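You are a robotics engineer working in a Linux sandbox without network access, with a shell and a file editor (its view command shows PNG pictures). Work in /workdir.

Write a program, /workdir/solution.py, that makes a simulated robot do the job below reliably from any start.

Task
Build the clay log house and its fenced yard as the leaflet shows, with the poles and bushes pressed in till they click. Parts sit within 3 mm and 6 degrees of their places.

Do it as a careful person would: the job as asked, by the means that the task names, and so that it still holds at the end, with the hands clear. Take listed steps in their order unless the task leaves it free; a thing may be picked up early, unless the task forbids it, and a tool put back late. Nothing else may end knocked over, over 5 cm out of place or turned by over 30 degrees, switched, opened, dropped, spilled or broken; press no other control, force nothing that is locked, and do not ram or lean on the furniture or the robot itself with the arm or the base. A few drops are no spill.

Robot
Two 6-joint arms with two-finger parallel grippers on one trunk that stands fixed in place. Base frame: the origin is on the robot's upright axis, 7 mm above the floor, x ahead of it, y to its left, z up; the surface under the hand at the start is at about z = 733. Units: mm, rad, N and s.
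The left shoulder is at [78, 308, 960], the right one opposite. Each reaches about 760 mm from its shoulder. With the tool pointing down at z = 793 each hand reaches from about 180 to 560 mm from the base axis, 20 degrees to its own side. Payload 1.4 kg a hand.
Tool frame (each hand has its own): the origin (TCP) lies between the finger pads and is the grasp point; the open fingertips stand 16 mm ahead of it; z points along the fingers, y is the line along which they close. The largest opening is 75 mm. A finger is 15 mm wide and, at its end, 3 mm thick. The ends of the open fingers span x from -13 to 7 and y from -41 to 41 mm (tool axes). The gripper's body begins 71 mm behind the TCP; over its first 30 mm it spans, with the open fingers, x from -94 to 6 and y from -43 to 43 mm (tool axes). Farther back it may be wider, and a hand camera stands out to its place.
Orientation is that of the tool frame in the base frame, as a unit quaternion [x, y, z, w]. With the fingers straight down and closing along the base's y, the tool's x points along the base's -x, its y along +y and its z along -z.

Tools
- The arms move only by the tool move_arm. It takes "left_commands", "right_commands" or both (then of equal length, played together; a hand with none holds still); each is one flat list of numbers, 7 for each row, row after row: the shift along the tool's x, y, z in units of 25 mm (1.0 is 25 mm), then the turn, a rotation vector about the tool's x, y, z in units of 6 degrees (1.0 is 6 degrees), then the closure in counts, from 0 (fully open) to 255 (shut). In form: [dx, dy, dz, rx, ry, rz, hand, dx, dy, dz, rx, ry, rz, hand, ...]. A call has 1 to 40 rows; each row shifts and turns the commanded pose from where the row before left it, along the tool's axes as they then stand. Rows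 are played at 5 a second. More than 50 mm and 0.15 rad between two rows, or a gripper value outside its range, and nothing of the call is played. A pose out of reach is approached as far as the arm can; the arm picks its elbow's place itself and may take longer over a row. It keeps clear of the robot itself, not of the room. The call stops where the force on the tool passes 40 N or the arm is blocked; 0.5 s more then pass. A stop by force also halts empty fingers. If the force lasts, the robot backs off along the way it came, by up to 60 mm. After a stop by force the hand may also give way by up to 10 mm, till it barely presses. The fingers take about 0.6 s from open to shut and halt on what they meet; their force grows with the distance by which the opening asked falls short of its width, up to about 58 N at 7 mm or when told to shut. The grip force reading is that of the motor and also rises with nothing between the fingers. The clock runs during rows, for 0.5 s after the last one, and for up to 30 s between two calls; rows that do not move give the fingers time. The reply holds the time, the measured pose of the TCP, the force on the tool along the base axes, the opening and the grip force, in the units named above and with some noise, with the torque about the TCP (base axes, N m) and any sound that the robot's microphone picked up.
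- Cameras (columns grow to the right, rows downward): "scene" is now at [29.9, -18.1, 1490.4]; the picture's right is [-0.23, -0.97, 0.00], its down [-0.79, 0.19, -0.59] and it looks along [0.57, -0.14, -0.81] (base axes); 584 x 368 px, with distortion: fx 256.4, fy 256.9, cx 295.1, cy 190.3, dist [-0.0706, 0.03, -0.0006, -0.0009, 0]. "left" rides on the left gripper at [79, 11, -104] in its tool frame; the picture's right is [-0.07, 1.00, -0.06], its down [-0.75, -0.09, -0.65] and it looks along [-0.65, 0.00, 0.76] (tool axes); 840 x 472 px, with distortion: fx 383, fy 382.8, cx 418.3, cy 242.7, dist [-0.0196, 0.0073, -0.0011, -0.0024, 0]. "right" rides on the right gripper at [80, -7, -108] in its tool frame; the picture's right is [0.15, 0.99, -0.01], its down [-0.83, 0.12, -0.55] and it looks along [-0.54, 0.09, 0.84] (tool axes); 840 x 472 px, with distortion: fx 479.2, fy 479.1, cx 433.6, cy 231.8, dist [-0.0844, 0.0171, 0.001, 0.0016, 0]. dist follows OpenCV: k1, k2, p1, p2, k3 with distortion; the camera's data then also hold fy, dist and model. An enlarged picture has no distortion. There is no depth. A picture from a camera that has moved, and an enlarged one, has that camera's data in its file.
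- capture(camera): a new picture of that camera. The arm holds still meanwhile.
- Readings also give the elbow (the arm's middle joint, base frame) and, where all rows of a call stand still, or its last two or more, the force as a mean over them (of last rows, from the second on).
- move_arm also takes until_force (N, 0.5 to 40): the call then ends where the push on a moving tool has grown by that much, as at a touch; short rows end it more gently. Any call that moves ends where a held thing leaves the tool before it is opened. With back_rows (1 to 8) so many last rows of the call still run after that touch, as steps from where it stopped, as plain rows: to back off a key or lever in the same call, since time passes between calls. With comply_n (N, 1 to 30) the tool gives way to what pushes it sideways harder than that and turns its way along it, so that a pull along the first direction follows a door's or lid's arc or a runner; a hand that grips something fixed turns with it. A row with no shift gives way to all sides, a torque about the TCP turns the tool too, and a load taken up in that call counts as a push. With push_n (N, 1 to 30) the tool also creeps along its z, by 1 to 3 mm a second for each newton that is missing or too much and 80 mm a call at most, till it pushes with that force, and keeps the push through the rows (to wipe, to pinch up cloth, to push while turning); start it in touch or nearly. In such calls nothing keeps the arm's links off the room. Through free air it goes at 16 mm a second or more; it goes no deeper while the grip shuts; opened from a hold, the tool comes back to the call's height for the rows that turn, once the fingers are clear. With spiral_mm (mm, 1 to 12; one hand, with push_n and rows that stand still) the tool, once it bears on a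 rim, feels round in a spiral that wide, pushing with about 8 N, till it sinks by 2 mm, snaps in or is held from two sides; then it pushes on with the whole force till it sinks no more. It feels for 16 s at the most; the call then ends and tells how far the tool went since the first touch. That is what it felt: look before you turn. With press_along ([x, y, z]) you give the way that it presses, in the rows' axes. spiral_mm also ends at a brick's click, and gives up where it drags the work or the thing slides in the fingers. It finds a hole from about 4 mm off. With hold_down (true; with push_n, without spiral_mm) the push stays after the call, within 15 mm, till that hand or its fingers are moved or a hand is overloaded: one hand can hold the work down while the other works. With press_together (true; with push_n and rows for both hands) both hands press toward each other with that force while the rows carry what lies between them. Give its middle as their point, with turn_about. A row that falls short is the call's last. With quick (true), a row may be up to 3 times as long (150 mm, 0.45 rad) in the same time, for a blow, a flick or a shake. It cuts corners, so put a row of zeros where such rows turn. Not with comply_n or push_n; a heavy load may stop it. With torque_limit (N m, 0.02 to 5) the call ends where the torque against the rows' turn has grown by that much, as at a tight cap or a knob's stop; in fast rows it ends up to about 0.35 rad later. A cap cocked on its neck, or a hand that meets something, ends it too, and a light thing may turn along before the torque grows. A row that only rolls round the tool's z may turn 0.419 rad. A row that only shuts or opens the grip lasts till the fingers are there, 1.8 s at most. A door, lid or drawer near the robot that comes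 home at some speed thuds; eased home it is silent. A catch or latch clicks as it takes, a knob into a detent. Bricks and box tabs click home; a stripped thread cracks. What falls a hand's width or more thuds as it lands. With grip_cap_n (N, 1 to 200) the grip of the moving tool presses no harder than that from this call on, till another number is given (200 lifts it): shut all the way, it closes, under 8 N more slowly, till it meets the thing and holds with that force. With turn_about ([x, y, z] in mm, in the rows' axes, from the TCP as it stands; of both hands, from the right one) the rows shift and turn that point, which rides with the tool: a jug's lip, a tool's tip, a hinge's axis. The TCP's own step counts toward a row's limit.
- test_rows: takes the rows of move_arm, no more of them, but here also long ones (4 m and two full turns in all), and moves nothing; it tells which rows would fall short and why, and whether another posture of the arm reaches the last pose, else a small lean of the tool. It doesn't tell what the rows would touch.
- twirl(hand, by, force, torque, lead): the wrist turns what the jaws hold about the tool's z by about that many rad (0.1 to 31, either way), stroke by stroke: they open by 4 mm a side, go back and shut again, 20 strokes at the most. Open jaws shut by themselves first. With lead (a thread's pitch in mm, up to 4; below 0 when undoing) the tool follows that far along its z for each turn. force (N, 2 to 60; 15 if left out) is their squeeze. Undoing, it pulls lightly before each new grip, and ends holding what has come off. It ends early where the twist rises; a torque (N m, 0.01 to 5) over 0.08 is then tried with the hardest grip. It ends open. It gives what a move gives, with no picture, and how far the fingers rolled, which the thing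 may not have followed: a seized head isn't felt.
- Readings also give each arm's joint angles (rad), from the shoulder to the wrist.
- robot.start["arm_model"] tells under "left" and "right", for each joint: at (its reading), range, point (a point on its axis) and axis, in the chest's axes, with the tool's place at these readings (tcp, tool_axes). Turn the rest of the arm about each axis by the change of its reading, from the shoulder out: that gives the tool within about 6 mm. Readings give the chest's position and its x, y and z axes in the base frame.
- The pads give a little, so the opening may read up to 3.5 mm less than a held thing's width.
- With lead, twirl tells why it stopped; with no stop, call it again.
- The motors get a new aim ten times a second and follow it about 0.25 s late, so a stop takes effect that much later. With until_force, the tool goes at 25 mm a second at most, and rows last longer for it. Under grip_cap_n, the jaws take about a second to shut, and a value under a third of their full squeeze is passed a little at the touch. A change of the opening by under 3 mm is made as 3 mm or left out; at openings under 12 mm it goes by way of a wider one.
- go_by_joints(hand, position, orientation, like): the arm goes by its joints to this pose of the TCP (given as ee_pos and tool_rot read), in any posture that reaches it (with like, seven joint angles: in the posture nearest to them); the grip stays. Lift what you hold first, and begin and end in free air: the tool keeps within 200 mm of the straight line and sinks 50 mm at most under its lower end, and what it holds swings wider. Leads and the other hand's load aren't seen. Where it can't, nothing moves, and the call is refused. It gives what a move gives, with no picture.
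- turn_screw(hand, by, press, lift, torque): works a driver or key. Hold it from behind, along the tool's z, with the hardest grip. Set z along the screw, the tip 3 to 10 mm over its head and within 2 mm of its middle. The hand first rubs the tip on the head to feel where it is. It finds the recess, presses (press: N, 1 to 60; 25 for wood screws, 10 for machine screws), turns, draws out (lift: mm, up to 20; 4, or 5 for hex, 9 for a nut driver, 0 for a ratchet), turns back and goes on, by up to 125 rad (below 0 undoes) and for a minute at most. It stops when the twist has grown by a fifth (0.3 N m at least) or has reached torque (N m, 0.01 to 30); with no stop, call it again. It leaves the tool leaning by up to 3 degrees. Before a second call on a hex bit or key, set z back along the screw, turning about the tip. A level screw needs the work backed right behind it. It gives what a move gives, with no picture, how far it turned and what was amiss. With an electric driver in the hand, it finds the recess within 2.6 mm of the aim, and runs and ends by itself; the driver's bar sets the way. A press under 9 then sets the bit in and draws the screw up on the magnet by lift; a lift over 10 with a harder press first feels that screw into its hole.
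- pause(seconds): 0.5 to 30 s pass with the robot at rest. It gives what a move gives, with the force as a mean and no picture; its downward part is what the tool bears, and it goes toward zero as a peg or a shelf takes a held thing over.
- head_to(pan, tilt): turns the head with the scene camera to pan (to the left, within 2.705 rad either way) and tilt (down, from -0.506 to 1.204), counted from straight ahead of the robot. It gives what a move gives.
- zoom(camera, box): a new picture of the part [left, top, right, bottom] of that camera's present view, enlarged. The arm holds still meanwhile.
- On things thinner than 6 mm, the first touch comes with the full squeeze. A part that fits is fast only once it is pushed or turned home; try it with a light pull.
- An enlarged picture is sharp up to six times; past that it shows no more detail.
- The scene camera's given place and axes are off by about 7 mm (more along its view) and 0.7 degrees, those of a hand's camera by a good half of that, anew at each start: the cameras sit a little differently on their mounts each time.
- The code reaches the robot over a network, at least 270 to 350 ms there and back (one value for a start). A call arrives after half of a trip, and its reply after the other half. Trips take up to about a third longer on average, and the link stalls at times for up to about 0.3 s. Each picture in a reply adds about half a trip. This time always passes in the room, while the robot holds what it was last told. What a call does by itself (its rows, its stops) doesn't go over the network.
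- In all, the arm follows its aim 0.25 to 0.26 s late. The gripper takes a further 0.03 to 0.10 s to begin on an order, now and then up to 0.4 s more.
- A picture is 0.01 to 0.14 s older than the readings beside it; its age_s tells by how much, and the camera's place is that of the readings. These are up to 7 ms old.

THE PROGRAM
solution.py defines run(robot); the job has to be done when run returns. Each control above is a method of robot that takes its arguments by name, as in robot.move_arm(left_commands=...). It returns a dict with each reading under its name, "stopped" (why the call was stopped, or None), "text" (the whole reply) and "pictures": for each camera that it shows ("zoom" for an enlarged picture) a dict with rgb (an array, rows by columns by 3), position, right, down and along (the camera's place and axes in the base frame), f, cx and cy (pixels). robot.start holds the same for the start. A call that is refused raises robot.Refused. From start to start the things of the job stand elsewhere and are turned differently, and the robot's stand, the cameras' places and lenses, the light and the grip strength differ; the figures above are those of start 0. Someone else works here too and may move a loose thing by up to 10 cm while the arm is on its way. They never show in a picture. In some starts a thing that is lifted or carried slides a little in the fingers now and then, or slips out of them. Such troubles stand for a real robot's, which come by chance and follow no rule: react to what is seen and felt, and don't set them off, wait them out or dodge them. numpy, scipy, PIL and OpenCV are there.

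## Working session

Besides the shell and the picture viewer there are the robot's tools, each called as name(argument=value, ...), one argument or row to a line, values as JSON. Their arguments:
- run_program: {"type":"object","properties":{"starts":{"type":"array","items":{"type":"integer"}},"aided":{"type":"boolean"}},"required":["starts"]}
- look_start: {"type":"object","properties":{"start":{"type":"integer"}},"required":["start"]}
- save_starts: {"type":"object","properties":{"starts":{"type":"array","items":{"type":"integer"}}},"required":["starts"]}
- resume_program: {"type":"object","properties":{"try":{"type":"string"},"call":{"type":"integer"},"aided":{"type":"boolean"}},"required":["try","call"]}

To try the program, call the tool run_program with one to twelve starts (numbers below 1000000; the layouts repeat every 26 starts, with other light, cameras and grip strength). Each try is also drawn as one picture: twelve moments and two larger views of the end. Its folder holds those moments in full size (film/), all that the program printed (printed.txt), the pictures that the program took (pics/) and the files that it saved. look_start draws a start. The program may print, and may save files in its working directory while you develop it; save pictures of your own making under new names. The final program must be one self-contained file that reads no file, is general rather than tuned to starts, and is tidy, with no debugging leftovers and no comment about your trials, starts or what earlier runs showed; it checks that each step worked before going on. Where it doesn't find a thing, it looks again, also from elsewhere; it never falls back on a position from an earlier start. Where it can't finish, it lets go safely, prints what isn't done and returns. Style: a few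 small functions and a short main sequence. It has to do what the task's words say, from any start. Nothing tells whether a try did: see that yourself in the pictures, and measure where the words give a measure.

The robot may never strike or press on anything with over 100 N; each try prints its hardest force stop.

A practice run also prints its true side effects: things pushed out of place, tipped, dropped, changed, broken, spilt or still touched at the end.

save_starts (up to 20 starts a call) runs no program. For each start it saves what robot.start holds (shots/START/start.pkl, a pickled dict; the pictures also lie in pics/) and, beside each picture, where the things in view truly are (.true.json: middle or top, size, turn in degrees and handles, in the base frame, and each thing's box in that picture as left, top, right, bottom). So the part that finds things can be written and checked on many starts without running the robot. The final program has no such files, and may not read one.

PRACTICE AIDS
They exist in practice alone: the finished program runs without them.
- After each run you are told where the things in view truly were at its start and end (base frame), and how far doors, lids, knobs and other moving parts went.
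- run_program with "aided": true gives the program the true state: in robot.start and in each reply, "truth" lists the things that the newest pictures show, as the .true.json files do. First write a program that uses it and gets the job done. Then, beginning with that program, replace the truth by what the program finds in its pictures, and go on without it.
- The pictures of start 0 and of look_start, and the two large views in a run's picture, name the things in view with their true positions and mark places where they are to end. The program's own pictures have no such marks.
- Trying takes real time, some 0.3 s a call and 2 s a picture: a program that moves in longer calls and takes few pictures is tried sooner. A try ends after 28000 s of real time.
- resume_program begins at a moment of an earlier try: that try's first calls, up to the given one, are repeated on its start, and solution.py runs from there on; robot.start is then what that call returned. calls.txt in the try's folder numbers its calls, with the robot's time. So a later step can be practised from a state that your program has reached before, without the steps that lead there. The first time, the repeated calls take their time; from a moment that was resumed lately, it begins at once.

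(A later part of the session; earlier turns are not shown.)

```bash
cd /workdir && cat src/g_plans.py
```

```text
# ---------------------------------------------------------------- keeping clear

FACETS = unit(np.array([(x, y, z) for x, y, z in product((-3, 0, 3), (-3, 0, 3), (-4, 0, 4))
                        if 0 < np.count_nonzero((x, y, z)) < 3], float))


@lru_cache(None)
def extents(kind):
    return (np.vstack(pieces_of(kind, np.eye(4))) @ FACETS.T).max(0)


@lru_cache(None)
def hand_balls(opening):
    """Middles and radii of balls that fill the fingers, the gripper's body and the camera."""
    balls = [(-44, 0, -140, 45), (*CAMERA, 30), (35, 0, -125, 25), *product((-62, -26), (-32, 32), [-100], [36])]
    for z, side in product((14.5, 11, 7, 2, -4, -11, -19, -28, -38, -50), (-1, 1)):
        radius, back = np.interp(z, (-60, 16), (12.5, 1.5)), np.interp(z, (-60, -32, 16), (-94, -50, -6))
        balls += [(x, side * (opening / 2 + radius), z, radius) for x in np.linspace(back + radius, 7 - radius, 5)]
    return np.array(balls)


def arm_balls(arm, angles, opening):
    balls, links = hand_balls(round(opening)), arm.links(angles)
    limbs = np.linspace(links[:-1], links[1:], 5)[1:].reshape(-1, 3)
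    return np.vstack([np.c_[apply(arm.forward(angles), balls[:, :3]), balls[:, 3]], np.insert(limbs, 3, 45, 1)])


def hand_pieces(tool, width):
    """The fingers and the gripper's body, for hiding in pictures."""
    finger = np.vstack([block((back, 7), (0, thick), (z,)) for back, thick, z in ((-7, 3, 16), (-50, 17, -32))])
    root = np.vstack([finger[4:], block((-94, 7), (0, 28), (-60, -75))])
    jaws = [(piece + (0, width / 2 + 0.5, 0)) * (1, side, 1) for piece in (finger, root) for side in (-1, 1)]
    return [apply(tool, piece) for piece in (*jaws, block((-94, 6), (-45, 45), (-71, -110)))]


def screens(thing, others, eye):
    """What of the other things may stand between a thing and an eye."""
    corners, eye, found = np.vstack(pieces_of(thing.kind, np.eye(4))), apply(inv(thing.pose), eye), []
    for piece, axis in product(all_pieces(others), np.vstack([np.eye(3), -np.eye(3)])):
        piece, level = apply(inv(thing.pose), piece), (corners @ axis).max()
        if eye @ axis > level and (piece @ axis).max() > level:
            found.append(apply(thing.pose, piece + np.outer((level - piece @ axis).clip(0), axis)))
    return found


def gap_between(balls, others):
    return (norm(balls[:, None, :3] - others[:, :3], axis=2) - balls[:, 3:] - others[:, 3]).min(1)


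class Obstacles:
    """Things, each wrapped in a few planes."""

    def __init__(self, things, left_out=None):
        self.planes = np.array([np.c_[FACETS, -extents(thing.kind)] @ inv(thing.pose)
                                for thing in things if thing is not left_out])

    def gaps(self, points):
        return (self.planes @ np.insert(points, 3, 1, 1).T).max(1).min(0)

    def clearance(self, balls):
        """The least gap to any ball; the large ones have to keep farther off."""
        return (self.gaps(balls[:, :3]) - 1.25 * balls[:, 3]).min()


# ---------------------------------------------------------------- choosing grips

GRIPS = {  # thickness, height of the fingertips, and their places along the part
    'lower side wall': (11, 18, (0, -15, 15)), 'window wall': (11, 10, (0, -15, 15)), 'gable': (11, 38, (0, -14, 14)),
    'plain end wall': (11, 19, (0, -20, 20)), 'doorway wall': (11, 19, (-21, 21)), 'door': (6, 9, (0,)),
    'short fence': (6.4, 9, (0,)), 'long fence': (6.4, 6, (-11, 11)), 'pole': (12, 36, (0,)), 'dowel': (4, 22, (0,)),
    'beam': (10, 1.5, (0, -10, 10)), 'roof half': (12, 49.5, (0, -10, 10)), 'bush': (22, 12, (0,))}
ALONG, UPWARD = turn('z', 90), turn('x', 90)
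PINCHES = {  # more places for the fingers, to lift a part that has fallen over and to pass it on; they close along y
    'lower side wall': [(spot @ UPWARD, 36) for spot in pair(17, 0, 18)],
    'window wall': [(spot @ UPWARD, 27) for spot in pair(17, 0, 13.5)],
    **dict.fromkeys(('plain end wall', 'doorway wall'), [(spot @ UPWARD, 36) for spot in pair(24, 0, 18)]),
    'gable': [(shift(z=31) @ UPWARD, 62), *((spot, 11) for spot in pair(28, 0, 18))],
    'door': [(shift(z=-2) @ ALONG, 20), (shift(z=19) @ ALONG, 20), (shift(z=9) @ UPWARD, 34)],
    'short fence': [(shift(z=12) @ ALONG, 47), *((spot @ UPWARD, 39) for spot in pair(19, 0, 11.5))],
    'long fence': [(spot @ UPWARD, width) for x, z, width in ((36, 11.5, 39), (12, 15.5, 24)) for spot in pair(x, 0, z)],
    'pole': [(shift(z=z), 12) for z in (9, 26)],
    'beam': [(spot, 10) for spot in pair(28, 0, 5)],
    'roof half': [(spot, width) for side in (-1, 1) for middle in [shift(0, side * 36, 21) @ turn('x', -side * 37)]
                  for spot, width in ((middle @ ALONG, 50), (middle @ UPWARD, 5))],
    'bush': []}
ROUND = ('pole', 'bush', 'dowel')
PITCHES = (-30, -20, -10, 0, 10, 20, 30, 38, 46, 53)


class Grip:
    """The tool's pose in a part's frame, the width that it holds, and how much less sure it is than the best."""

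    def __init__(self, pose, width, cost, spare=16):
        self.pose, self.width, self.opening, self.cost = pose, width, min(width + spare, 75), cost


def fingers_at(spot, yaw, pitch, beyond=0):
    """The tool's pose when it comes from above at this yaw and pitch, with the fingertips so far beyond a spot."""
    return spot @ turn('z', yaw) @ turn('y', -pitch) @ DOWN @ shift(z=beyond - 16)


def backed(tool, distance):
    """The pose from which the fingers come to this one: from above if they slide in that way, or else from behind."""
    return shift(z=distance) @ tool if abs(tool[2, 1]) < 0.2 and tool[2, 2] < -0.5 else tool @ shift(z=-distance)


Hold = namedtuple('Hold', 'cost arm grip part pose')  # an arm with a grip on a part that is in this pose


@lru_cache(None)
def grips_for(kind):
    width, height, offsets = GRIPS[kind]
    if kind == 'bush':
        return [Grip(fingers_at(inv(BALL_LYING) @ shift(z=height), yaw, pitch, 4.5), width, 0)
                for yaw in range(0, 360, 15) for pitch in PITCHES]
    grips = [Grip(fingers_at(turn('z', yaw) @ shift(offset, 0, height + abs(pitch) / 12), 0, pitch), width, rank)
             for yaw in range(0, 360, 30 if kind in ROUND else 180) for pitch in PITCHES
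             for rank, offset in enumerate(offsets)]
    if kind == 'roof half':
        grips += [Grip(fingers_at(shift(0, y, 42 - 0.75 * abs(y)), yaw, pitch), 50, 8 + abs(y) / 10)
                  for y, yaw, pitch in product((-30, 0, 30), (-90, 90), PITCHES)]
    return grips


@lru_cache(None)
def pinches_for(kind):
    grips = [Grip(fingers_at(spot, yaw, pitch, 4.5 - 2.5 * abs(np.sin(np.radians(2 * pitch)))), width, 9 - spare / 2, spare)
             for (spot, width), yaw, pitch, spare in product(PINCHES[kind], (0, 180), range(-180, 180, 15), (16, 8))]
    return [grip for grip in grips if gap_between(np.insert(marks(kind), 3, 2.5, 1), finger_balls(grip)).min() > 0]


@lru_cache(None)
def finger_balls(grip):
    """The room that a hand takes up on its way to a grip."""
    balls = hand_balls(round(grip.opening))
    return np.vstack([np.c_[apply(grip.pose @ shift(z=-back), balls[:, :3]), balls[:, 3]] for back in (0, 40)])


def any_grips(kind):
    return grips_for(kind) + pinches_for(kind)


def turns_of(kind, pose):
    """The poses that come to the same as this one."""
    return [pose @ turn('z', yaw) for yaw in range(0, 360, 30 if kind in ROUND else 360 if kind == 'roof half' else 180)]


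def awkwardness(arm, tool, opening, obstacles, leaning=22):
    """How hard it is to come down to a pose; infinite where it cannot be done."""
    poses, (pitch, lean) = [tool, backed(tool, 50)], np.degrees(np.arcsin(-tool[2, :2].clip(-1, 1)))
    slack = arm.slack(poses[0]) if abs(lean) < leaning and tool[2, 2] < -0.5 else -1
    if slack < 0 or arm.slack(poses[1]) < 0:
        return np.inf
    balls = np.vstack([arm_balls(arm, arm.inverse(pose), opening) for pose in poses])
    clearance = obstacles.clearance(balls + (0, 0, 4, 0))
    if clearance < 1:
        return np.inf
    return max(0, 25 - slack) / 5 + max(0, 5 - clearance) + ((pitch - 8) / 25) ** 2 + abs(lean) / 5


def cheapest_first(options):
    return sorted((option for option in options if option[0] < np.inf), key=lambda option: option[0])


def all_holds(arms, part, grips=grips_for):
    return [Hold(grip.cost, arm, grip, part, part.pose) for arm in arms for grip in grips(part.kind)]


def carried(holds, poses, obstacles, leaning=22):
    """Those of the holds that also work with the part in one of these poses, the easiest first."""
    found = []
    for hold in holds:
        costs = [awkwardness(hold.arm, pose @ hold.grip.pose, hold.grip.opening, obstacles, leaning) for pose in poses]
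        found.append(hold._replace(cost=hold.cost + min(costs), pose=poses[np.argmin(costs)]))
    return cheapest_first(found)


def takings(arms, things, part, grips=grips_for):
    """The holds by which a part can be lifted from where it is."""
    obstacles = Obstacles(things, part)
    if obstacles.gaps(np.vstack([part.points + (0, 0, height) for height in (16, 30, 45)])).min() < -3:
        return []
    return carried(all_holds(arms, part, grips), [part.pose], obstacles, 22 if part.kind in ROUND else 50)


def moves(arms, things, parts, targets):
    """The ways to take one of the parts to one of the targets, the easiest first."""
    return cheapest_first(chain(*(carried(takings(arms, things, part), targets, Obstacles(things, part))
                                  for part in parts)))


MEETINGS = [shift(x, y, 970) @ turn('z', yaw) for x, y, yaw in product((340, 430), (-130, 0, 130), range(0, 360, 15))]


@lru_cache(None)
def meeting_slacks(arm, grip):
    return np.array([min(arm.slack(tool), arm.slack(backed(tool, 50))) for tool in MEETINGS @ grip.pose])


def passings(holds, onward, obstacles):
    """Ways to pass a part from one of the holds to an onward one, the easiest first; that one has the meeting's pose."""
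    for hold, other in sorted(product(holds, onward), key=lambda two: two[0].cost + two[1].cost):
        slacks = hold.arm is not other.arm and np.minimum(*(meeting_slacks(arm, grip) for _, arm, grip, *_ in (hold, other)))
        if np.max(slacks) > 15 and gap_between(*(finger_balls(one.grip) * (1, 1, 1, 1.2) for one in (hold, other))).min() > 5:
            pose = MEETINGS[slacks.argmax()]
            balls = [arm_balls(arm, arm.inverse(pose @ grip.pose), grip.opening) for _, arm, grip, *_ in (hold, other)]
            if gap_between(*(some[some[:, 3] > 20] for some in balls)).min() > 20 and obstacles.clearance(np.vstack(balls)) > 10:
                yield hold, other._replace(pose=pose)


def way_across(arms, holds, onward, obstacles):
    """The first passing from hand to hand on a way from one of the holds to an onward one, or None."""
    for passing in passings(holds, onward, obstacles):
        return passing
    between = all_holds(arms, holds[0].part, any_grips) if holds else []
    between = [hold for hold in between if any(passings([hold], onward, obstacles))]
    return next(passings(holds, between, obstacles), None)


# ---------------------------------------------------------------- choosing places

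def footprint(things, ways=((0, 0),), margin=0):
    """The ground that things cover at these shifts and between them."""
    corners = np.vstack(all_pieces(things))[:, :2].astype(np.float32)
    offsets = np.array(ways)[:, None] + margin * FACETS[:, :2]
    return cv2.convexHull((cv2.convexHull(corners) + offsets.reshape(-1, 2)).reshape(-1, 2).astype(np.float32))


def overlap(ground, other):
    return cv2.intersectConvexConvex(ground, other)[0] > 150


def resting_places(scene, part, lanes, attitude=np.eye(4)):
    """Poses, each with a cost, in which a part lies free on the table or the yard rack, outside these lanes."""
    def corners(ground):
        return scene.plan.project(np.insert(ground[:, 0], 2, scene.height, 1)).round().astype(np.int32)

    free, found = (scene.table > scene.paper).astype(np.uint8), []
    others = [other for other in [scene.lawn, scene.racks[0], *scene.parts] if other is not part]
    for ground in [*lanes, *(footprint([other]) for other in others)]:
        cv2.fillConvexPoly(free, corners(ground), 0)
    cv2.polylines(free, [corners(footprint(scene.racks[1:]))], True, 0, 3)
    room = cv2.distanceTransform(free, cv2.DIST_L2, 3)
    spots = np.array(list(product(range(240, 600, 15), range(-600, 601, 15), [scene.height])))
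    for yaw in range(0, 360, 30):
        rest = turn('z', yaw) @ (BALL_LYING if part.kind == 'bush' else attitude)
        rooms = sample(room, scene.plan.project(spots[:, None] + apply(rest, marks(part.kind)) * (1, 1, 0))).min(1)
        costs = (45 - rooms).clip(0) / 8 + norm(spots - part.pose[:3, 3], axis=1) / 150
        found += [(cost, shift(*spot[:2], scene.support(spot)) @ rest) for cost, spot in zip(costs[rooms > 12], spots[rooms > 12])]
    return cheapest_first(found)


def way_to_rest(holds, places, obstacles, onward=None):
    """The easiest way to lay a part down at one of the places, or None; from there one of the onward holds has to work."""
    best = []
    for cost, pose in places:
        if best and cost + holds[0].cost > best[0].cost - 3:
            break
        near = [[hold for hold in group if 170 < norm((pose[:3, 3] - hold.arm.shoulder)[:2]) < 520][:40]
                for group in (holds, onward or [])]
        there = carried(near[0], [pose], obstacles)[:1] if near[1] or not onward else []
        further = carried(near[1], [pose], obstacles) if there and onward else []
        if there and (further or not onward):
            cost += further[0].cost - onward[0].cost if onward else 0
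            best = cheapest_first([*best, there[0]._replace(cost=there[0].cost + cost)])
    return best[0] if best else None


def overreach(arm, kind, pose, ways):
    """By how many mm a part is too far off for an arm, roughly, at each of these shifts."""
    sight = pose[:2, 3] + ways - arm.shoulder[:2]
    lengthwise = 0.7 if kind in ROUND else (unit(sight) @ pose[:2, 0]) ** 2
    return norm(sight, axis=1) - 480 - 75 * lengthwise


def nearer(arms, thing):
    return min(arms, key=lambda arm: norm(thing.pose[:3, 3] - arm.shoulder))


def handy(scene, arm, kind, poses, others, limit):
    """Whether an arm holds a part with ease in one of these poses."""
    obstacles = Obstacles(scene.fixtures + others)
    return any(grip.cost + awkwardness(arm, pose @ grip.pose, grip.opening, obstacles) < limit * 15 / scene.margin
               for grip in grips_for(kind) for pose in poses)


def lawn_ways(scene, arms):
    """Shifts of the lawn, the best first, each with its cost: the arms should reach the places of their parts."""
    ways = np.vstack([(0, 0), list(product(range(310, 450, 10), range(-140, 180, 10))) - scene.lawn.pose[:2, 3]])
    excess, house, fine = [np.full(len(ways), -scene.margin)], scene.house, True
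    for kind, place in list(chain(*STEPS))[len(scene.built):]:
        pose = scene.lawn.pose @ place
        source = next((part for part in scene.parts if part.kind == kind == 'bush'), scene.racks[kind not in WALLS])
        excess += [overreach(nearer(arms, source), kind, pose, ways), 255 - pose[0, 3] - ways[:, 0]]
        fine = fine and handy(scene, nearer(arms, source), kind, turns_of(kind, pose), house, 1.5)
        house.append(Thing(kind, pose))
    return rated_ways(ways, np.max(excess, 0) + scene.margin, fine)


def rack_ways(scene, arms, rack):
    """Shifts of a rack, the best first, each with its cost: its parts should come within reach."""
    ways, arm, parts = np.array(list(product(range(-200, 41, 10), range(-120, 121, 10)))), nearer(arms, rack), scene.riders(rack)
    points = apply(rack.pose @ shift(z=-RACK_TOP), marks('wall rack')) + np.insert(ways, 2, 0, 1)[:, None]
    fouled = (sample(scene.paper | 1 - scene.table, scene.plan.project(points), 1) + (points[..., 0] < 215)).sum(1)
    ways = ways[fouled <= fouled[~ways.any(1)]]
    excess = [overreach(arm, part.kind, part.pose, ways) + scene.margin - 30 for part in parts]
    fine = all(handy(scene, arm, part.kind, [part.pose], [rack], 4) for part in parts)
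    return rated_ways(ways, 2 * np.max([np.zeros(len(ways)), *excess], 0), fine)


def rated_ways(ways, excess, fine):
    """A board that is fine where it lies may stay at no cost; very short ways are left out."""
    lengths = norm(ways, axis=1)
    costs = np.where(lengths > 0, excess + lengths / 20 + 8, excess * (not fine))
    return sorted((cost, tuple(way)) for cost, way in zip(costs, ways) if not 0 < norm(way) < 20)


def arrangement(scene, arms):
    """The shifts that bring the lawn and the racks within reach, in an order in which they do not meet."""
    def swept(board, *ways):
        return cv2.convexHull(np.vstack([grounds[board] + np.float32(way) for way in ways]))

    lawn, best, least = scene.lawn, [], np.inf
    grounds = {board: footprint([board]) for board in (lawn, *scene.racks)}
    options = {rack: rack_ways(scene, arms, rack) for rack in scene.racks}
    for total, way in lawn_ways(scene, arms):
        if total >= least:
            break
        moves = [(lawn, way)]
        for rack in scene.racks:
            for (cost, own), first in product(options[rack], (False, True)):
                beyond = own + 15 * unit(np.array(own))
                if not (any(way) and overlap(swept(lawn, 15 * unit(np.array(way)), way), swept(rack, own if first else (0, 0)))
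                        or any(own) and overlap(swept(rack, beyond - own, beyond), swept(lawn, (0, 0) if first else way))):
                    moves.insert(0 if first else len(moves), (rack, own))
                    total += cost
                    break
        if len(moves) == 3 and total < least:
            best, least = moves, total
    return [(board, np.array(way)) for board, way in best if any(way)]
```

```bash
cd /workdir && cat src/h_hands.py
```

```text
# ---------------------------------------------------------------- moving about, looking and taking

LOW_VIEWS = [*product((260, 320, 400), (25, 35, 50))]  # the camera's distance and dip
HIGH_VIEWS = [*product((220, 280), (45, 60, 75)), (340, 35), (420, 35)]


class Hand(Arm):
    """An arm at work in the scene."""

    def __init__(self, robot, name):
        super().__init__(robot, name)
        self.scene = self.other = self.load = self.grip = None
        self.error = np.eye(4)  # takes the arm's poses to where its camera finds them, beside the lawn

    @property
    def tool(self):
        return self.error @ self.pose

    @property
    def held(self):
        return Thing(self.load.kind, self.tool @ self.load.pose)

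    @property
    def hold(self):
        slid = norm(untwist(self.load.pose @ self.grip.pose)) > 7
        return Hold(0, self, Grip(inv(self.load.pose), self.grip.width, 0) if slid else self.grip, self.held, None)

    def holding(self, pose):
        """The arm's pose that brings the load to this one."""
        return inv(self.error) @ pose @ inv(self.load.pose)

    def bulk(self):
        """The larger balls that fill the arm; with a load, also where it will be when it has set that down."""
        balls = arm_balls(self, self.angles, self.width)
        balls = balls[balls[:, 3] > 7]
        return np.vstack([balls, balls - (0, 0, 50, 0)]) if self.load else balls

    def room(self, angles, obstacles, others):
        """How far the arm and its load would stay from things and from the other arm."""
        balls = arm_balls(self, angles, self.width)
        apart = gap_between(balls[balls[:, 3] > 7], others).min()
        if self.load:
            balls = np.vstack([balls, np.insert(apply(self.forward(angles), self.load.points), 3, 0, 1)])
        return min(obstacles.clearance(balls), apart - 50)

    def route(self, goal):
        """The stops on the lowest clear way to a pose, or None."""
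        obstacles, others, routes = Obstacles(self.scene.things), self.other.bulk(), []
        for detour, level in product(([], [self.parked]), self.scene.height + np.array([0, 120, 170, 230, 300, 380])):
            up, over = [[shift(z=level - end[2, 3]) @ end] * int(end[2, 3] < level - 15) for end in (self.pose, goal)]
            stops = [self.inverse(pose) for pose in (self.pose, *up, *detour, *over, goal)]
            stops = np.clip(stops, JOINT_LOW + 0.06, JOINT_HIGH - 0.06)
            path = np.linspace(stops[:-1], stops[1:], 14, axis=1).reshape(-1, 6)
            rooms = np.array([self.room(angles, obstacles, others) for angles in path])
            ends = [rooms[k] - 3 + 60 * norm(path - path[k], axis=1) for k in (0, -1)]
            lack = max(0, (np.min(ends, 0).clip(max=25) - rooms).max())
            if lack == 0 or rooms.min() > min(0, rooms[0] - 3):
                routes.append((lack + bool(self.load) * max(self.forward(stop)[2, 3] for stop in stops) / 25, stops[1:]))
            if lack == 0:
                break
        return cheapest_first(routes)[0][1] if routes else None

    def travel(self, *goals):
        """Goes to the first of these poses to which there is a way."""
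        for goal in goals:
            stops = [] if norm(difference(goal, self.pose)) < 12 else self.route(goal)
            if stops is not None:
                for angles in stops:
                    self.jump(angles)
                return
        raise Stuck(f'the {self.name} arm finds no clear way')

    def park(self):
        self.travel(self.parked)

    def give_way(self):
        if not self.load:
            self.park()

    def viewpoints(self, thing, earlier, stands):
        """Poses from which the camera sees a thing well, and from another side than these earlier cameras."""
        points, middle, others, options = thing.points, thing.middle, self.other.bulk(), []
        obstacles, blinds = Obstacles(self.scene.things), Obstacles(self.scene.things, thing)
        fingers = arm_balls(self.other, self.other.angles, self.other.width)
        for (distance, dip), bearing in product(stands, range(-180, 180, 15)):
            pose = self.gazing(middle, distance, bearing, dip)
            if self.slack(pose) > 0 and self.room(self.inverse(pose), obstacles, others) > 25:
                eye = apply(pose, self.mount[:3, 3])
                sights = (points[:, None] + unit(eye - middle) * np.arange(12, distance, 14)[:, None]).reshape(-1, 3)
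                gaps = gap_between(np.insert(sights, 3, 3, 1), fingers[fingers[:, 3] > 4])
                free = (np.minimum(blinds.gaps(sights), gaps).reshape(len(points), -1) > 0).all(1)
                alike = np.cos(np.radians([heading(middle - camera[:3, 3]) - bearing for camera in earlier]))
                options.append((5 * free.mean() - (3 + 0.7 * alike) @ alike ** 4 - distance / 200 - dip / 60
                                - 0.3 * norm(self.inverse(pose) - self.angles), pose))
        return [pose for _, pose in best_first(options)[:8]]

    def face(self, thing, earlier, stands):
        """Goes to a good viewpoint, or as near to one as it can."""
        with suppress(Stuck):
            self.travel(*self.viewpoints(thing, earlier, stands))

    def picture(self, points):
        """A picture that takes in these points."""
        whole = View(None, self.lens, self.pose @ self.mount)
        pixels = whole.project(points).clip(0, 2 * self.lens[:2, 2])
        middle = whole.pose[:3, 3] + 200 * whole.ray((pixels.min(0) + pixels.max(0)) / 2)
        return self.look(middle, (np.ptp(pixels, axis=0) / (3.5, 2) + 1).max() / whole.scale(middle))

    def screened(self, view, thing, left_out=None):
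        """The picture with the hands and whatever stands before a thing marked."""
        others = [other for other in self.scene.house[1:] + self.scene.parts if other not in (thing, left_out)]
        view.hide(screens(thing, others + self.scene.fixtures[1:2], view.pose[:3, 3])
                  + hand_pieces(view.pose @ inv(self.mount), self.width)
                  + hand_pieces(self.other.tool, self.other.width))
        return view

    def close_up(self, part, margin=25):
        return self.screened(self.picture(np.vstack(part.points[:, None] + margin * FACETS)), part)

    def lawn_view(self, thing):
        """A picture of a thing over the lawn, with the camera located by the lawn; None if that fails."""
        lawn = self.scene.lawn
        view = self.picture(np.vstack([*thing.pieces, *lawn.pieces]))
        seen = lawn.seen_in(view)
        DBG(' lawn', self.name, None if seen is None else difference(seen, lawn.pose))
        if seen is None:
            return None
        if norm(difference(seen, lawn.pose)) > 12:
            self.scene.move(lawn, seen)
            raise Lost('the lawn has moved')
        self.error = lawn.pose @ inv(seen)
        view.pose = self.error @ view.pose
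        return view

    def examine(self, part, grip):
        """Finds a part's exact pose from two sides, and stays before it."""
        before, self.scene.latest = backed(part.pose @ grip.pose, 50), part
        self.other.give_way()
        self.face(part, [before @ self.mount], HIGH_VIEWS)
        views = [self.close_up(part)]
        self.travel(before)
        views.append(self.close_up(part))
        spread = np.sqrt(np.square([(6, 6, 2.5), (4, 4, 5)]) @ part.pose[:3, :3] ** 2).ravel()
        score, found = located(views, part, spread, self.scene.support(part.middle) * (part.pose[2, 2] > 0.9))
        if score < 0.2:
            raise Lost(f'the {part.kind} is not where it was')
        part.pose = levelled(found)

    def seek(self, part):
        """Looks for a part that may have come to lie in any way, under or near its last place; tells if it is found."""
        drop, obstacles = part.middle[2] - self.scene.support(part.middle), Obstacles(self.scene.things, part)
        fallen, views = Thing(part.kind, shift(z=min(20 - drop, 0)) @ part.pose), []
        self.other.give_way()
        for _ in range(3):
            self.face(fallen, [view.pose for view in views], HIGH_VIEWS[3:])
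            views.append(self.close_up(fallen, 80))
            options = [(0, None)]
            for view in views:
                view.hide(all_pieces(thing for thing in self.scene.house[1:] + self.scene.parts if thing is not part))
            straight = [shift(z=-depth) @ part.pose for depth in np.arange(0, drop + 1, 20)]
            for pose in straight + tumbled(views[-2:], fallen) if views[1:] else []:
                guess = Thing(part.kind, pose)
                score, found = located([self.screened(view, guess, part) for view in views[-2:]], guess, (5, 5, 5, 8, 8, 8), 0)
                options += [(score, found)] * int((obstacles.gaps(found.points + (0, 0, 3)) < -1).mean() < 0.3)
            score, found = best_first(options)[0]
            if views[1:]: SOUGHT(self, views[-2:], part, fallen, score, found)
            if score > 0.28:
                part.pose = levelled(found)
                return True
        return False

    def lower(self, tool, opening):
        """Brings the fingers to a pose."""
        self.other.give_way()
        self.travel(backed(tool, 50))
        self.opening = opening
        self.slide(backed(tool, 28), 8)
        self.settle(backed(tool, 28), (2, 2, 2 - 4 * min(tool[2, 2], 0), 2, 2, 2))
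        self.slide(tool, 10)
        self.settle(tool, 1.5)

    def grasp(self, thing, grip):
        self.lower(thing.pose @ grip.pose, grip.opening)
        self.set_jaws(0)
        DBG('gripped', difference(self.pose, thing.pose @ grip.pose), self.width)
        if not -3 < self.width - grip.width < 3:
            raise Lost(f'the fingers miss the {thing.kind}')

    def take(self, part, grip, giver=None):
        self.grasp(part, grip)
        slip = untwist(inv(self.pose) @ part.pose @ grip.pose) * (1, 0, 1, 0, 1, 0)
        self.load, self.grip, self.error = Thing(part.kind, twist(slip) @ inv(grip.pose)), grip, np.eye(4)
        self.scene.parts.remove(part)
        if giver:
            giver.let_go()
            giver.park()
        else:
            self.slide(shift(z=60) @ self.pose, 10)

    def lay_down(self, pose):
        self.error = np.eye(4)
        self.travel(self.holding(shift(z=50) @ pose))
        self.slide(self.holding(shift(z=10) @ pose), 10)
        self.settle(self.holding(shift(z=8) @ pose), (3, 3, 4, 2, 2, 3))
        self.slide(self.holding(pose), 4, (0, 0, -3))
        self.scene.parts.append(self.held)
        self.let_go()

    def let_go(self):
        self.load = None
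        self.set_jaws(self.width + 14)
        self.slide(backed(self.pose, 50), 10)
        self.set_jaws(75)


def levelled(part):
    """A part's pose; a round one that lies on its side is turned about its axis till its y is level."""
    return part.pose @ turn('z', heading(-part.pose[2]) if part.kind in ROUND and part.pose[2, 2] < 0.95 else 0)


def crossing(sights, pose, middle, spread):
    """Where the middle of a part is, near a pose, by its poses in several views."""
    weight, pull = np.diag(1 / np.square(spread)), np.zeros(3)
    for view, sight in sights:
        ray = unit(apply(sight, middle) - view.pose[:3, 3]) @ pose[:3, :3]
        across = np.eye(3) - np.outer(ray, ray)
        weight, pull = weight + across, pull + across @ (apply(inv(pose) @ sight, middle) - middle)
    return shift(*apply(pose, middle + np.linalg.solve(weight, pull)) - apply(sight, middle)) @ sight


def tumbled(views, part):
    """Likely poses of a part that lies in any way, some way off."""
    kind, middle, options, kept = part.kind, marks(part.kind).mean(0), [], []
    rolls = [0] if kind in (*ROUND, 'beam') else range(0, 360 if kind == 'roof half' else 181, 18)
    rests = attitudes(kind, FALLEN[kind], 5) + attitudes(kind, product(range(-90, 91, 18), rolls), 10)
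    poses = [shift(*part.middle - apply(rest, middle)) @ rest for rest in rests]
    for found in zip(*(sweep(view, kind, poses, 90, 2.5) for view in views)):
        scores, sights = zip(*found)
        pose = crossing(zip(views, sights), sights[0], middle, (40, 40, 40))
        misses = [norm(view.project(apply(pose, middle)) - view.project(apply(sight, middle))) / view.scale(part.middle)
                  for view, sight in zip(views, sights)]
        options.append((np.mean(scores) / (1 + (max(misses) / 8) ** 2), pose))
    for _, pose in best_first(options):
        if len(kept) < 12 and all(norm(difference(pose, other)) > 25 for other in kept):
            kept.append(pose)
    return kept


def located(views, part, spread, floor):
    """A part's pose from close pictures, with its score; it is known to about this spread along its own axes."""
    if part.kind == 'bush':
        sights = [bush_in(view, part.pose, spread[0]) for view in views]
        score, pose = best_first((min(score, 0.3), pose) for score, pose in reversed(sights))[0]
        LOCATED(views, part, spread, floor, Thing('bush', pose), score, sights)
        return score, Thing('bush', pose)
    middle, spread = shift(*marks(part.kind).mean(0)), np.array(spread)
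    axis = np.eye(6)[3 + spread[3:].argmax()] * spread
    turned = [part.pose @ middle @ twist(share * axis) @ inv(middle) for share in np.linspace(-2, 2, 7)]
    sights = [search(view, part.kind, turned, 16, 1)[0][1] for view in views]
    guesses = [part.pose] + [crossing(chosen, part.pose, middle[:3, 3], spread[:3])
                             for chosen in [*zip(zip(views, sights)), zip(views, sights)]]
    options = [rated(views, part.kind, guess, spread / 2, floor + 1) for guess in guesses]
    odd = [norm(untwist(inv(part.pose) @ found.pose) / spread) for _, found in options]
    score, found = best_first((score / (1 + (off / 8) ** 2), found) for (score, found), off in zip(options, odd))[0]
    LOCATED(views, part, spread, floor, found, score, options)
    return score, found
```

```bash
cd /workdir && cat src/i_fitting.py src/j_boards.py
```

```text
# ---------------------------------------------------------------- fitting parts

ENTRIES = {  # heights over the seat: where a part comes between others, where it has to be in line; its leading point
    'lower side wall': (60, 60, (0, 0, 0)), 'window wall': (24, 24, (0, 0, 0)), 'gable': (18, 6, (0, 0, 18)),
    'plain end wall': (33, 33, (0, 0, 27)), 'doorway wall': (33, 33, (0, 0, 27)), 'door': (8, 8, (10, 0, -8)),
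    'short fence': (8, 8, (0, 0, -8)), 'long fence': (8, 8, (0, 0, -8)), 'pole': (7, 7, (0, 0, -7)),
    'bush': (7, 7, (0, 0, -7)), 'beam': (7, 6, (0, 0, 0)), 'roof half': (8, 5, (0, 0, 25))}
CLICKING, SLIDING = ('pole', 'bush'), ('beam', 'roof half')


class Fitting:
    """One hand sets its load into a seat, while the other watches."""

    def __init__(self, hand, seat):
        self.hand, self.seat, self.kind = hand, seat, hand.load.kind
        self.stands = []  # from where the other hand has looked

    def views(self, thing, anew):
        """More and more pictures of a thing: the hand's own, then the other's from one side after another."""
        hand, watcher, views = self.hand, self.hand.other, []
        for number, looker in enumerate((hand, watcher, watcher, watcher)):
            if number > (0 if anew else 1):
                watcher.face(thing(), [hand.pose @ hand.mount, *self.stands[-2:]], LOW_VIEWS)
                self.stands.append(watcher.pose @ watcher.mount)
            view = looker.lawn_view(thing())
            if view:
                views.append(looker.screened(view, thing()))
                if len(views) > 1:
                    yield views

    def sight(self, thing, spread, anew):
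        """Where the part is, beside the lawn."""
        options = [(0, None)]
        for views in self.views(thing, anew):
            options.append(located(views, thing(), spread, self.hand.scene.lawn.pose[2, 3]))
            if options[-1][0] > 0.45:
                break
        score, found = best_first(options)[0]
        if score < 0.2:
            raise Lost(f'the {self.kind} is not made out')
        return found.pose

    def measure(self):
        """Looks how the load lies in the fingers."""
        hand = self.hand
        spread = (3, 3, 4, 4, 4, 0.1) if self.kind in ROUND else (4, 1.5, 4, 1.5, 4, 1.5)
        if self.kind == 'bush':
            bush = Thing('bush', hand.pose @ hand.load.pose)
            bush = located([hand.close_up(bush)], bush, spread, 0)[1]
            hand.load.pose = inv(hand.pose) @ bush.pose
            hand.lawn_view(hand.held)
        else:
            pose = self.sight(lambda: hand.held, spread, True)
            hand.load.pose = inv(hand.tool) @ pose

    @property
    def height(self):
        return (self.hand.held.pose - self.seat)[2, 3]

    def press(self):
        """Pushes the load home; tells whether it got there."""
        hand = self.hand
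        if self.height > 12:
            hand.slide(hand.holding(shift(z=10) @ self.seat), 10)
            if self.height > 20:
                raise Trouble(f'something is in the way of the {self.kind}')
        for force in (10, 18, 26, 33) if self.kind in CLICKING else (5, 10, 15):
            hand.slide(hand.holding(self.seat), 10, (0, 0, -force))
            DBG(' pushed', force, untwist(inv(self.seat) @ hand.held.pose), hand.reply[hand.name + '_wrist_force'], SOUND(hand.reply))
            if 'snap' in hand.reply['text'] if self.kind in CLICKING else self.height < 1.5:
                return True
        return False

    def enter(self):
        """Feels whether the load has found its way in."""
        hand, depth = self.hand, ENTRIES[self.kind][1] - 3
        if self.kind == 'door':
            hand.slide(hand.holding(shift(z=5) @ self.seat), 5, 3 * self.seat[:3, 0] - (0, 0, 4))
        if self.height > depth:
            hand.slide(shift(z=-2) @ hand.pose, 5, (0, 0, -7))
            DBG(' probed', untwist(inv(self.seat) @ hand.held.pose), hand.reply[hand.name + '_wrist_force'])
        return self.height < depth

    def insert(self):
        """Comes down onto the seat again and again, each time corrected by how far it missed, till the part is in."""
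        hand, (clear, entry, tip) = self.hand, ENTRIES[self.kind]
        tip = shift(*tip)
        goal = shift(z=entry) @ self.seat @ tip
        if self.kind == 'door':
            goal = goal @ shift(x=-3) @ turn('y', 14)
        hand.travel(hand.holding(shift(z=clear - entry + 30) @ goal @ inv(tip)))
        self.measure()
        aim = shift(z=clear - entry + 5) @ goal
        hand.stroke(hand.holding(aim @ inv(tip)), 16)
        trim = difference(aim, hand.held.pose @ tip)
        DBG(' trim', trim)
        for attempt in range(14):
            spot = shift(*apply(turn('z', 137.5 * attempt), (0.45 * max(0, attempt - 2) ** 0.5, 0, 0))) @ goal
            spot = goal if self.kind in SLIDING else spot
            hand.stroke(hand.holding(nudged(shift(z=-8) @ spot, trim) @ inv(tip)), clear - entry + 24)
            miss = difference(spot, hand.held.pose @ tip)
            DBG(' landed', untwist(inv(goal) @ hand.held.pose @ tip), hand.reply[hand.name + '_wrist_force'])
            in_line = self.kind not in SLIDING or abs(miss[:3] @ goal[:3, 0]) < 0.6 + attempt / 10
            if in_line and norm(miss[:2]) < 4 and self.enter() and self.press():
                return
            trim += miss * (0.7, 0.7, 0, 0, 0, 0.7)
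            hand.slide(shift(z=clear + 12 - self.height) @ hand.pose, 8)
            if attempt % 2:
                self.measure()
        raise Trouble(f'the {self.kind} does not go in')

    def release(self):
        """Lets go, and looks whether the part has stayed in its place, unless it has clicked in."""
        scene = self.hand.scene
        part = scene.latest = Thing(self.kind, self.seat)
        scene.parts.append(part)
        self.hand.let_go()
        for anew in (False, True):
            if self.kind not in CLICKING:
                part.pose = self.sight(lambda: part, (2, 2, 2, 2, 2, 2), anew)
            off = part.middle - Thing(self.kind, self.seat).middle
            if norm(off) < 2.3 and norm(difference(part.pose, self.seat)[3:]) < 5:
                return scene.parts.remove(part)
        raise Trouble(f'the {self.kind} has not stayed in its place')



# ---------------------------------------------------------------- bringing things within reach

HANDLES = {  # what a board may be dragged by, and by how many mm off its middle the grip keeps it from turning
    'dowel': 12, 'pole': 12, 'short fence': 25, 'long fence': 25, **dict.fromkeys(('door', *WALLS), 70)}


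def fetch(choose):
    """Takes a part by the hold that is chosen, and chosen again after a close look at it."""
    examined = []
    while True:
        hold = choose()
        if (hold.arm, hold.part) in examined:
            hold.arm.take(hold.part, hold.grip)
            return hold
        hold.arm.examine(hold.part, hold.grip)
        examined.append((hold.arm, hold.part))


def way_aside(scene, hands, part, lanes, ghosts=()):
    """The easiest way to lay a part down outside these lanes, and clear of things that are yet to come, or None."""
    holds = takings(hands, scene.things, part)
    return holds and way_to_rest(holds, resting_places(scene, part, lanes), Obstacles([*scene.things, *ghosts], part))


def on_table(scene, part):
    """Whether a part rests on the table, if only with one end."""
    feet = part.points[marks(part.kind)[:, 2] < 5]
    borne = feet[scene.support(feet) > scene.height, :2].astype(np.float32)
    if len(borne) in (0, len(feet)):
        return len(borne) == 0
    return cv2.pointPolygonTest(cv2.convexHull(borne), part.middle[:2], True) < -2 - 6 * (part.kind == 'bush')


def clear_lanes(scene, hands, shifts):
    """Takes away what lies in the way of the boards, or only half on one."""
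    def choose():
        hold = way_aside(scene, hands, part, lanes, ghosts)
        if not hold:
            raise Stuck(f'the {part.kind} cannot be laid aside')
        return hold

    lanes = [footprint([board], [10 * unit(way), way], 25 if board is scene.lawn else 12) for board, way in shifts]
    ghosts = [Thing(thing.kind, shift(*way) @ thing.pose) for board, way in shifts for thing in scene.riders(board)]
    for part in list(scene.parts):
        if on_table(scene, part) and overlap(lanes[0], footprint([part])):
            DBG('===== aside', part.kind)
            try:
                hold = fetch(choose)
                hold.arm.lay_down(hold.pose)
            except Stuck as stuck:
                print(stuck)


def best_pull(scene, hands, board, way):
    """The hold by which a board is dragged farthest on its way without turning much, and that stretch of the way."""
    things, options, radius = scene.things, [], norm(HALVES[board.kind]) / 1.8
    askew = (difference(scene.homes[board.kind], board.pose)[5] + 90) % 180 - 90
    for handle in things:
        inside = (abs(apply(inv(board.pose), handle.pose[:3, 3])) < (*HALVES[board.kind], RACK_TOP + 3)).all()
        if inside and handle.kind in HANDLES and handle.pose[2, 2] > 0.98:
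            lever = np.cross(handle.pose[:3, 3] - board.pose[:3, 3], (*unit(way), 0))[2]
            rate = np.degrees(np.copysign(max(abs(lever) - HANDLES[handle.kind], 1), lever) / (radius ** 2 + lever ** 2))
            stretch = unit(way) * np.clip((askew + 13 * np.sign(rate)) / rate, 0, norm(way))
            holds = carried(all_holds(hands, handle), [handle.pose], Obstacles(things, handle))
            holds = carried(holds, [shift(*stretch) @ handle.pose], Obstacles(scene.fixtures)) * int(norm(stretch) > 12)
            options += [(norm(stretch) - 2 * hold.cost - abs(askew - rate * norm(stretch)), hold, stretch) for hold in holds]
    if not options:
        raise Stuck(f'the {board.kind} cannot be dragged')
    return best_first(options)[0][1:]


def shove(hand, board, way):
    """Moves a board with the fingers that are on it, then looks where it has got to."""
    start = hand.pose
    hand.haul(way, 11 if board.kind == 'lawn' else 4)
    DBG('hauled', way, difference(hand.pose, start), hand.reply[hand.name + '_wrist_force'])
    hand.scene.move(board, shift(*(hand.pose - start)[:2, 3]) @ board.pose)
    hand.let_go()
    hand.park()
    hand.scene.track(board)


def drag(scene, hands, board, way):
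    (_, hand, grip, handle, _), stretch = best_pull(scene, hands, board, way)
    DBG('===== drag', board.kind, way, hand.name, handle.kind, stretch)
    if board is not scene.lawn:
        hand.examine(handle, grip)
    hand.grasp(handle, grip)
    shove(hand, board, stretch)


def bring_near(scene, hands):
    """Drags the lawn and the racks till the arms reach all that they have to."""
    for count in range(12):
        shifts = arrangement(scene, hands)
        DBG('arrangement', [(board.kind, way.round()) for board, way in shifts])
        if not shifts:
            break
        free = [hand for hand in hands if not hand.load]
        clear_lanes(scene, free, shifts)
        drag(scene, free, *shifts[0])
    if count:
        scene.survey()


def pushes_home(scene, hands, rack):
    """Ways in which shut fingers may push a rack by an edge toward where it lay: cost, hand, its pose, and way."""
    miss, boards = untwist(inv(rack.pose) @ scene.homes[rack.kind]), [scene.lawn, *scene.racks]
    for (axis, half), share in product(zip(np.eye(3), HALVES[rack.kind]), (1, 0.7, 0.4)):
        way, inward = share * rack.pose[:2, :3] @ (axis * miss[:3]), axis * np.sign(miss[:3])
        lane = footprint([rack], [way / 2, way + 12 * unit(way)])
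        if norm(way) > 14 and not any(overlap(lane, footprint([board])) for board in boards if board is not rack):
            aside = np.clip(((miss[5] + 90) % 180 - 90) * 100 / (norm(way) + 30), -40, 40)
            spot = shift(*-inward * (half + 16)) @ turn('z', heading(inward)) @ shift(0, -aside, 4)
            holds = [Hold(-norm(way), hand, Grip(fingers_at(spot, yaw, pitch), 0, 0, 0), rack, None)
                     for hand, yaw, pitch in product(hands, (-135, -90, 90, 135, 180), PITCHES)]
            holds = carried(holds, [rack.pose], Obstacles(scene.things))
            for hold in carried(holds, [shift(*way) @ rack.pose], Obstacles(scene.things, rack)):
                yield hold.cost, hold.arm, rack.pose @ hold.grip.pose, rack, way + 10 * unit(way)


def put_racks_back(scene, hands):
    """Pushes the racks to where they lay; the lawn is moved back only as far as it is in their way."""
    for _ in range(12):
        astray = [rack for rack in scene.racks if norm((scene.homes[rack.kind] - rack.pose)[:2, 3]) > 32]
        DBG('===== back', [(rack.kind, difference(scene.homes[rack.kind], rack.pose).round()) for rack in astray])
        if not astray:
            return
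        pushes = cheapest_first(chain(*(pushes_home(scene, hands, rack) for rack in astray)))
        if pushes:
            _, hand, tool, rack, way = pushes[0]
            hand.lower(tool, 0)
            shove(hand, rack, way)
        else:
            drag(scene, hands, scene.lawn, 50 * unit((scene.homes['lawn'] - scene.lawn.pose)[:2, 3]))
    raise Stuck('the racks are not back in their places')
```

```bash
cd /workdir && cat src/k_main.py; cat dbg.py; cat dev/t21.py; cat tools/all.sh
```

```text
# ---------------------------------------------------------------- the job

def next_move(scene, hands, kind, seats):
    """A way to bring a part to its seat; or else to lay it down more handily, to take away what hinders, or to pass it on."""
    parts = [part for part in scene.parts if part.kind == kind]
    if not parts:
        raise Lost(f'no {kind} is in sight')
    for hold in moves(hands, scene.things, parts, seats):
        return hold
    for part in parts:
        obstacles, holds = Obstacles(scene.things, part), takings(hands, scene.things, part)
        onward = carried(all_holds(hands, part), seats, obstacles)
        if kind in (*SLIDING, 'bush') and holds and onward:
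            if hold := way_to_rest(holds, resting_places(scene, part, []), obstacles, onward):
                return hold
    for part, other in product(parts, scene.parts):
        if other is not part and other.kind in (*SLIDING, 'bush') and norm(other.middle - part.middle) < 130:
            freed = moves(hands, [thing for thing in scene.things if thing is not other], [part], seats)
            if hold := freed and way_aside(scene, hands, other, [footprint([part], margin=60)]):
                return hold
    for part in parts:
        obstacles, scene.latest = Obstacles(scene.things, part), part
        onward = carried(all_holds(hands, part), seats, obstacles)
        if passing := way_across(hands, takings(hands, scene.things, part, any_grips), onward, obstacles):
            return passing[0]._replace(pose=None)
    raise Stuck(f'no {kind} can be brought to its place')


def fitting_hold(scene, hands, seats):
    """Passes what is held from hand to hand till it can be set into its seat, and gives that hold."""
    for _ in range(4):
        giver, obstacles = next(hand for hand in hands if hand.load), Obstacles(scene.things)
        for hold in carried([giver.hold], seats, obstacles) if giver.grip in grips_for(giver.load.kind) else []:
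            return hold
        passing = way_across(hands, [giver.hold], carried(all_holds(hands, giver.held), seats, obstacles), obstacles)
        if not passing:
            break
        _, taker, grip, _, pose = passing[1]
        DBG('===== pass', giver.name, untwist(pose))
        giver.error = np.eye(4)
        taker.park()
        giver.travel(giver.holding(pose))
        scene.parts.append(giver.held)
        try:
            taker.examine(scene.parts[-1], grip)
            taker.take(scene.latest, grip, giver)
        except Trouble:
            scene.parts = [part for part in scene.parts if part is not scene.latest]
            raise
    raise Stuck('the part cannot be passed on')


def place_part(scene, hands, kind, place):
    for _ in range(5):
        seats = turns_of(kind, scene.lawn.pose @ place)
        hold = None if any(hand.load for hand in hands) else fetch(lambda: next_move(scene, hands, kind, seats))
        if hold is None or hold.pose is None:
            hold = fitting_hold(scene, hands, seats)
        DBG('fetched', hold.part.kind, hold.arm.name, hold.cost)
        if any(hold.pose is seat for seat in seats):
            fitting = Fitting(hold.arm, hold.pose)
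            fitting.insert()
            fitting.release()
            scene.built.append((kind, place))
            return
        hold.arm.lay_down(hold.pose)
    raise Stuck(f'the {kind} does not come to lie handily')


def put_away(scene, hand):
    """Lays down what a hand holds: upright, or else as it hangs when the fingers point down."""
    for attitude in (np.eye(4), DOWN @ hand.load.pose):
        places = resting_places(scene, hand.held, [], grounded(hand.load.kind, attitude))
        if hold := way_to_rest([hand.hold], places, Obstacles(scene.things)):
            return hand.lay_down(hold.pose)
    raise Stuck(f'there is no room for the {hand.load.kind}')


def withdraw(scene, hands, wanted=None):
    """Takes the hands out of the way; they keep only a part of the wanted kind."""
    for hand in sorted(hands, key=lambda hand: (bool(hand.load), hand.opening < 75)):
        if hand.load:
            hand.note(hand.robot.pause(seconds=1))
            if hand.width < hand.grip.width - 4:
                scene.latest, hand.load = hand.held, None
                scene.parts.append(scene.latest)
        if hand.load:
            hand.slide(shift(z=60) @ hand.pose, 10)
            if hand.load.kind != wanted:
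                put_away(scene, hand)
        elif hand.opening < 75:
            hand.let_go()
        hand.give_way()


def look_again(scene, hands):
    """Looks for the part last dealt with, then over the whole table, and from the hands too for what is still missing."""
    kept = [part for part in scene.parts if part is scene.latest]
    if kept and not nearer(hands, scene.latest).seek(scene.latest):
        scene.phantoms.append(kept.pop())
    for hand in hands:
        hand.park()
    scene.survey(kept)
    for hand in hands:
        if scene.missing and not hand.load:
            hand.travel(hand.gazing((430, -170 * hand.side, scene.height), 430, 25 * hand.side, 68))
            plan = plan_of(hand.look(scene.lawn.middle, 1000), lambda point: hand.look(point, 150), scene.height)
            unseen = cv2.dilate(1 - plan.rgb.any(2).astype(np.uint8), np.ones((15, 15)))
            scene.gather(plan, FALLEN, unseen | scene.paper, True)
            hand.park()


def persist(scene, hands, action, *details):
    """Tries a step several times; after a trouble it withdraws the hands and looks at the table anew."""
    for attempt in range(TRIES):
        try:
            if attempt:
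                withdraw(scene, hands, *details[:1])
                look_again(scene, hands)
                if action is place_part:
                    bring_near(scene, hands)
            action(scene, hands, *details)
            scene.margin, scene.phantoms = 15, []
            return
        except Trouble as trouble:
            print(f'{trouble}; looking again')
            TROUBLE(trouble)
            CKPT(scene, hands)
            scene.margin = min(scene.margin + 10 * isinstance(trouble, Stuck), 45)
    raise Trouble('giving up')


def set_up(robot):
    hands = [Hand(robot, 'left'), Hand(robot, 'right')]
    for hand in hands:
        hand.rise()
    head = Head(robot)
    lawn = Lawn(head)
    calibrate(hands, head, lawn)
    scene = Scene(head, hands, lawn)
    for hand, other in zip(hands, hands[::-1]):
        hand.scene, hand.other = scene, other
    scene.survey()
    scene.homes = {board.kind: board.pose for board in (lawn, *scene.racks)}
    return scene, hands


def run(robot):
    scene, hands = RESTORE(robot) if RESUME else set_up(robot)
    STATE['scene'] = scene
    CKPT(scene, hands)
    if not scene.built:
        persist(scene, hands, bring_near)
    for kind, place in list(chain(*STEPS))[len(scene.built):]:
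        CKPT(scene, hands)
        DBG('=====', kind)
        persist(scene, hands, place_part, kind, place)
    CKPT(scene, hands)
    persist(scene, hands, put_racks_back)
# mock: a part has fallen; can it be brought to its seat?
exec(open('/workdir/dev/mock.py').read())
Fitting.insert=lambda s:s.hand.travel(s.hand.holding(shift(z=60)@s.seat)); Fitting.release=lambda s:s.hand.let_go()
ALL=list(chain(*STEPS))
for s in map(int,sys.argv[1:]):
    sc,hands=mock(s); _t,_e=Hand.travel,Hand.examine; i_,r_=Fitting.insert,Fitting.release; fast(); bring_near(sc,hands); Hand.travel,Hand.examine=_t,_e; Fitting.insert,Fitting.release=i_,r_
    rs=np.random.RandomState(s)
    for kind,place in ALL:
        part=[p for p in sc.parts if p.kind==kind][0]; a,b=part.middle,(sc.lawn.pose@place)[:3,3]; ob=Obstacles(sc.things,part)
        for _ in range(500):
            rests=attitudes(kind,FALLEN[kind],5); xy=(a+(b-a)*rs.uniform(0,1.2)+rs.normal(0,35,3)); part.pose=shift(*xy[:2],sc.support(xy))@rests[rs.randint(len(rests))]
            if ob.gaps(part.points+(0,0,2)).min()>1 and np.ptp(sc.support(part.points))==0: break
        part.known=1; OUT.clear(); t=time.time(); n=len(sc.built); keep=[p for p in sc.parts if p is not part]; p0=part.pose
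        try: place_part(sc,hands,kind,place)
        except Trouble as e:
            OUT.append('FAIL '+str(e)+' '+'<'.join(f.name for f in traceback.extract_tb(e.__traceback__)[:0:-1]))
            if part in sc.parts: OUT.append(f'takings {Counter(h.arm.name for h in takings(hands,sc.things,part,any_grips))}')
            sc.parts=keep; sc.built.append((kind,place))
            for h in hands: h.load=None; h.opening=h.width=75; h.rise()
        print(s,kind,xy[:2].round(),round(sc.support(xy)-sc.height),p0[2,:3].round(1),' '.join(OUT),f'{time.time()-t:.0f}s',flush=True)
export OMP_NUM_THREADS=1 OPENBLAS_NUM_THREADS=1; cd /workdir
(python3 dev/t10.py $1 0 1 2 3 4 5 6 7 8 9 > /tmp/s0.txt 2>&1 &  python3 dev/t10.py $1 10 11 12 13 14 15 16 17 18 19 > /tmp/s1.txt 2>&1; wait); cat /tmp/s0.txt /tmp/s1.txt | grep -v "looking again"cat: dbg.py: No such file or directory
```

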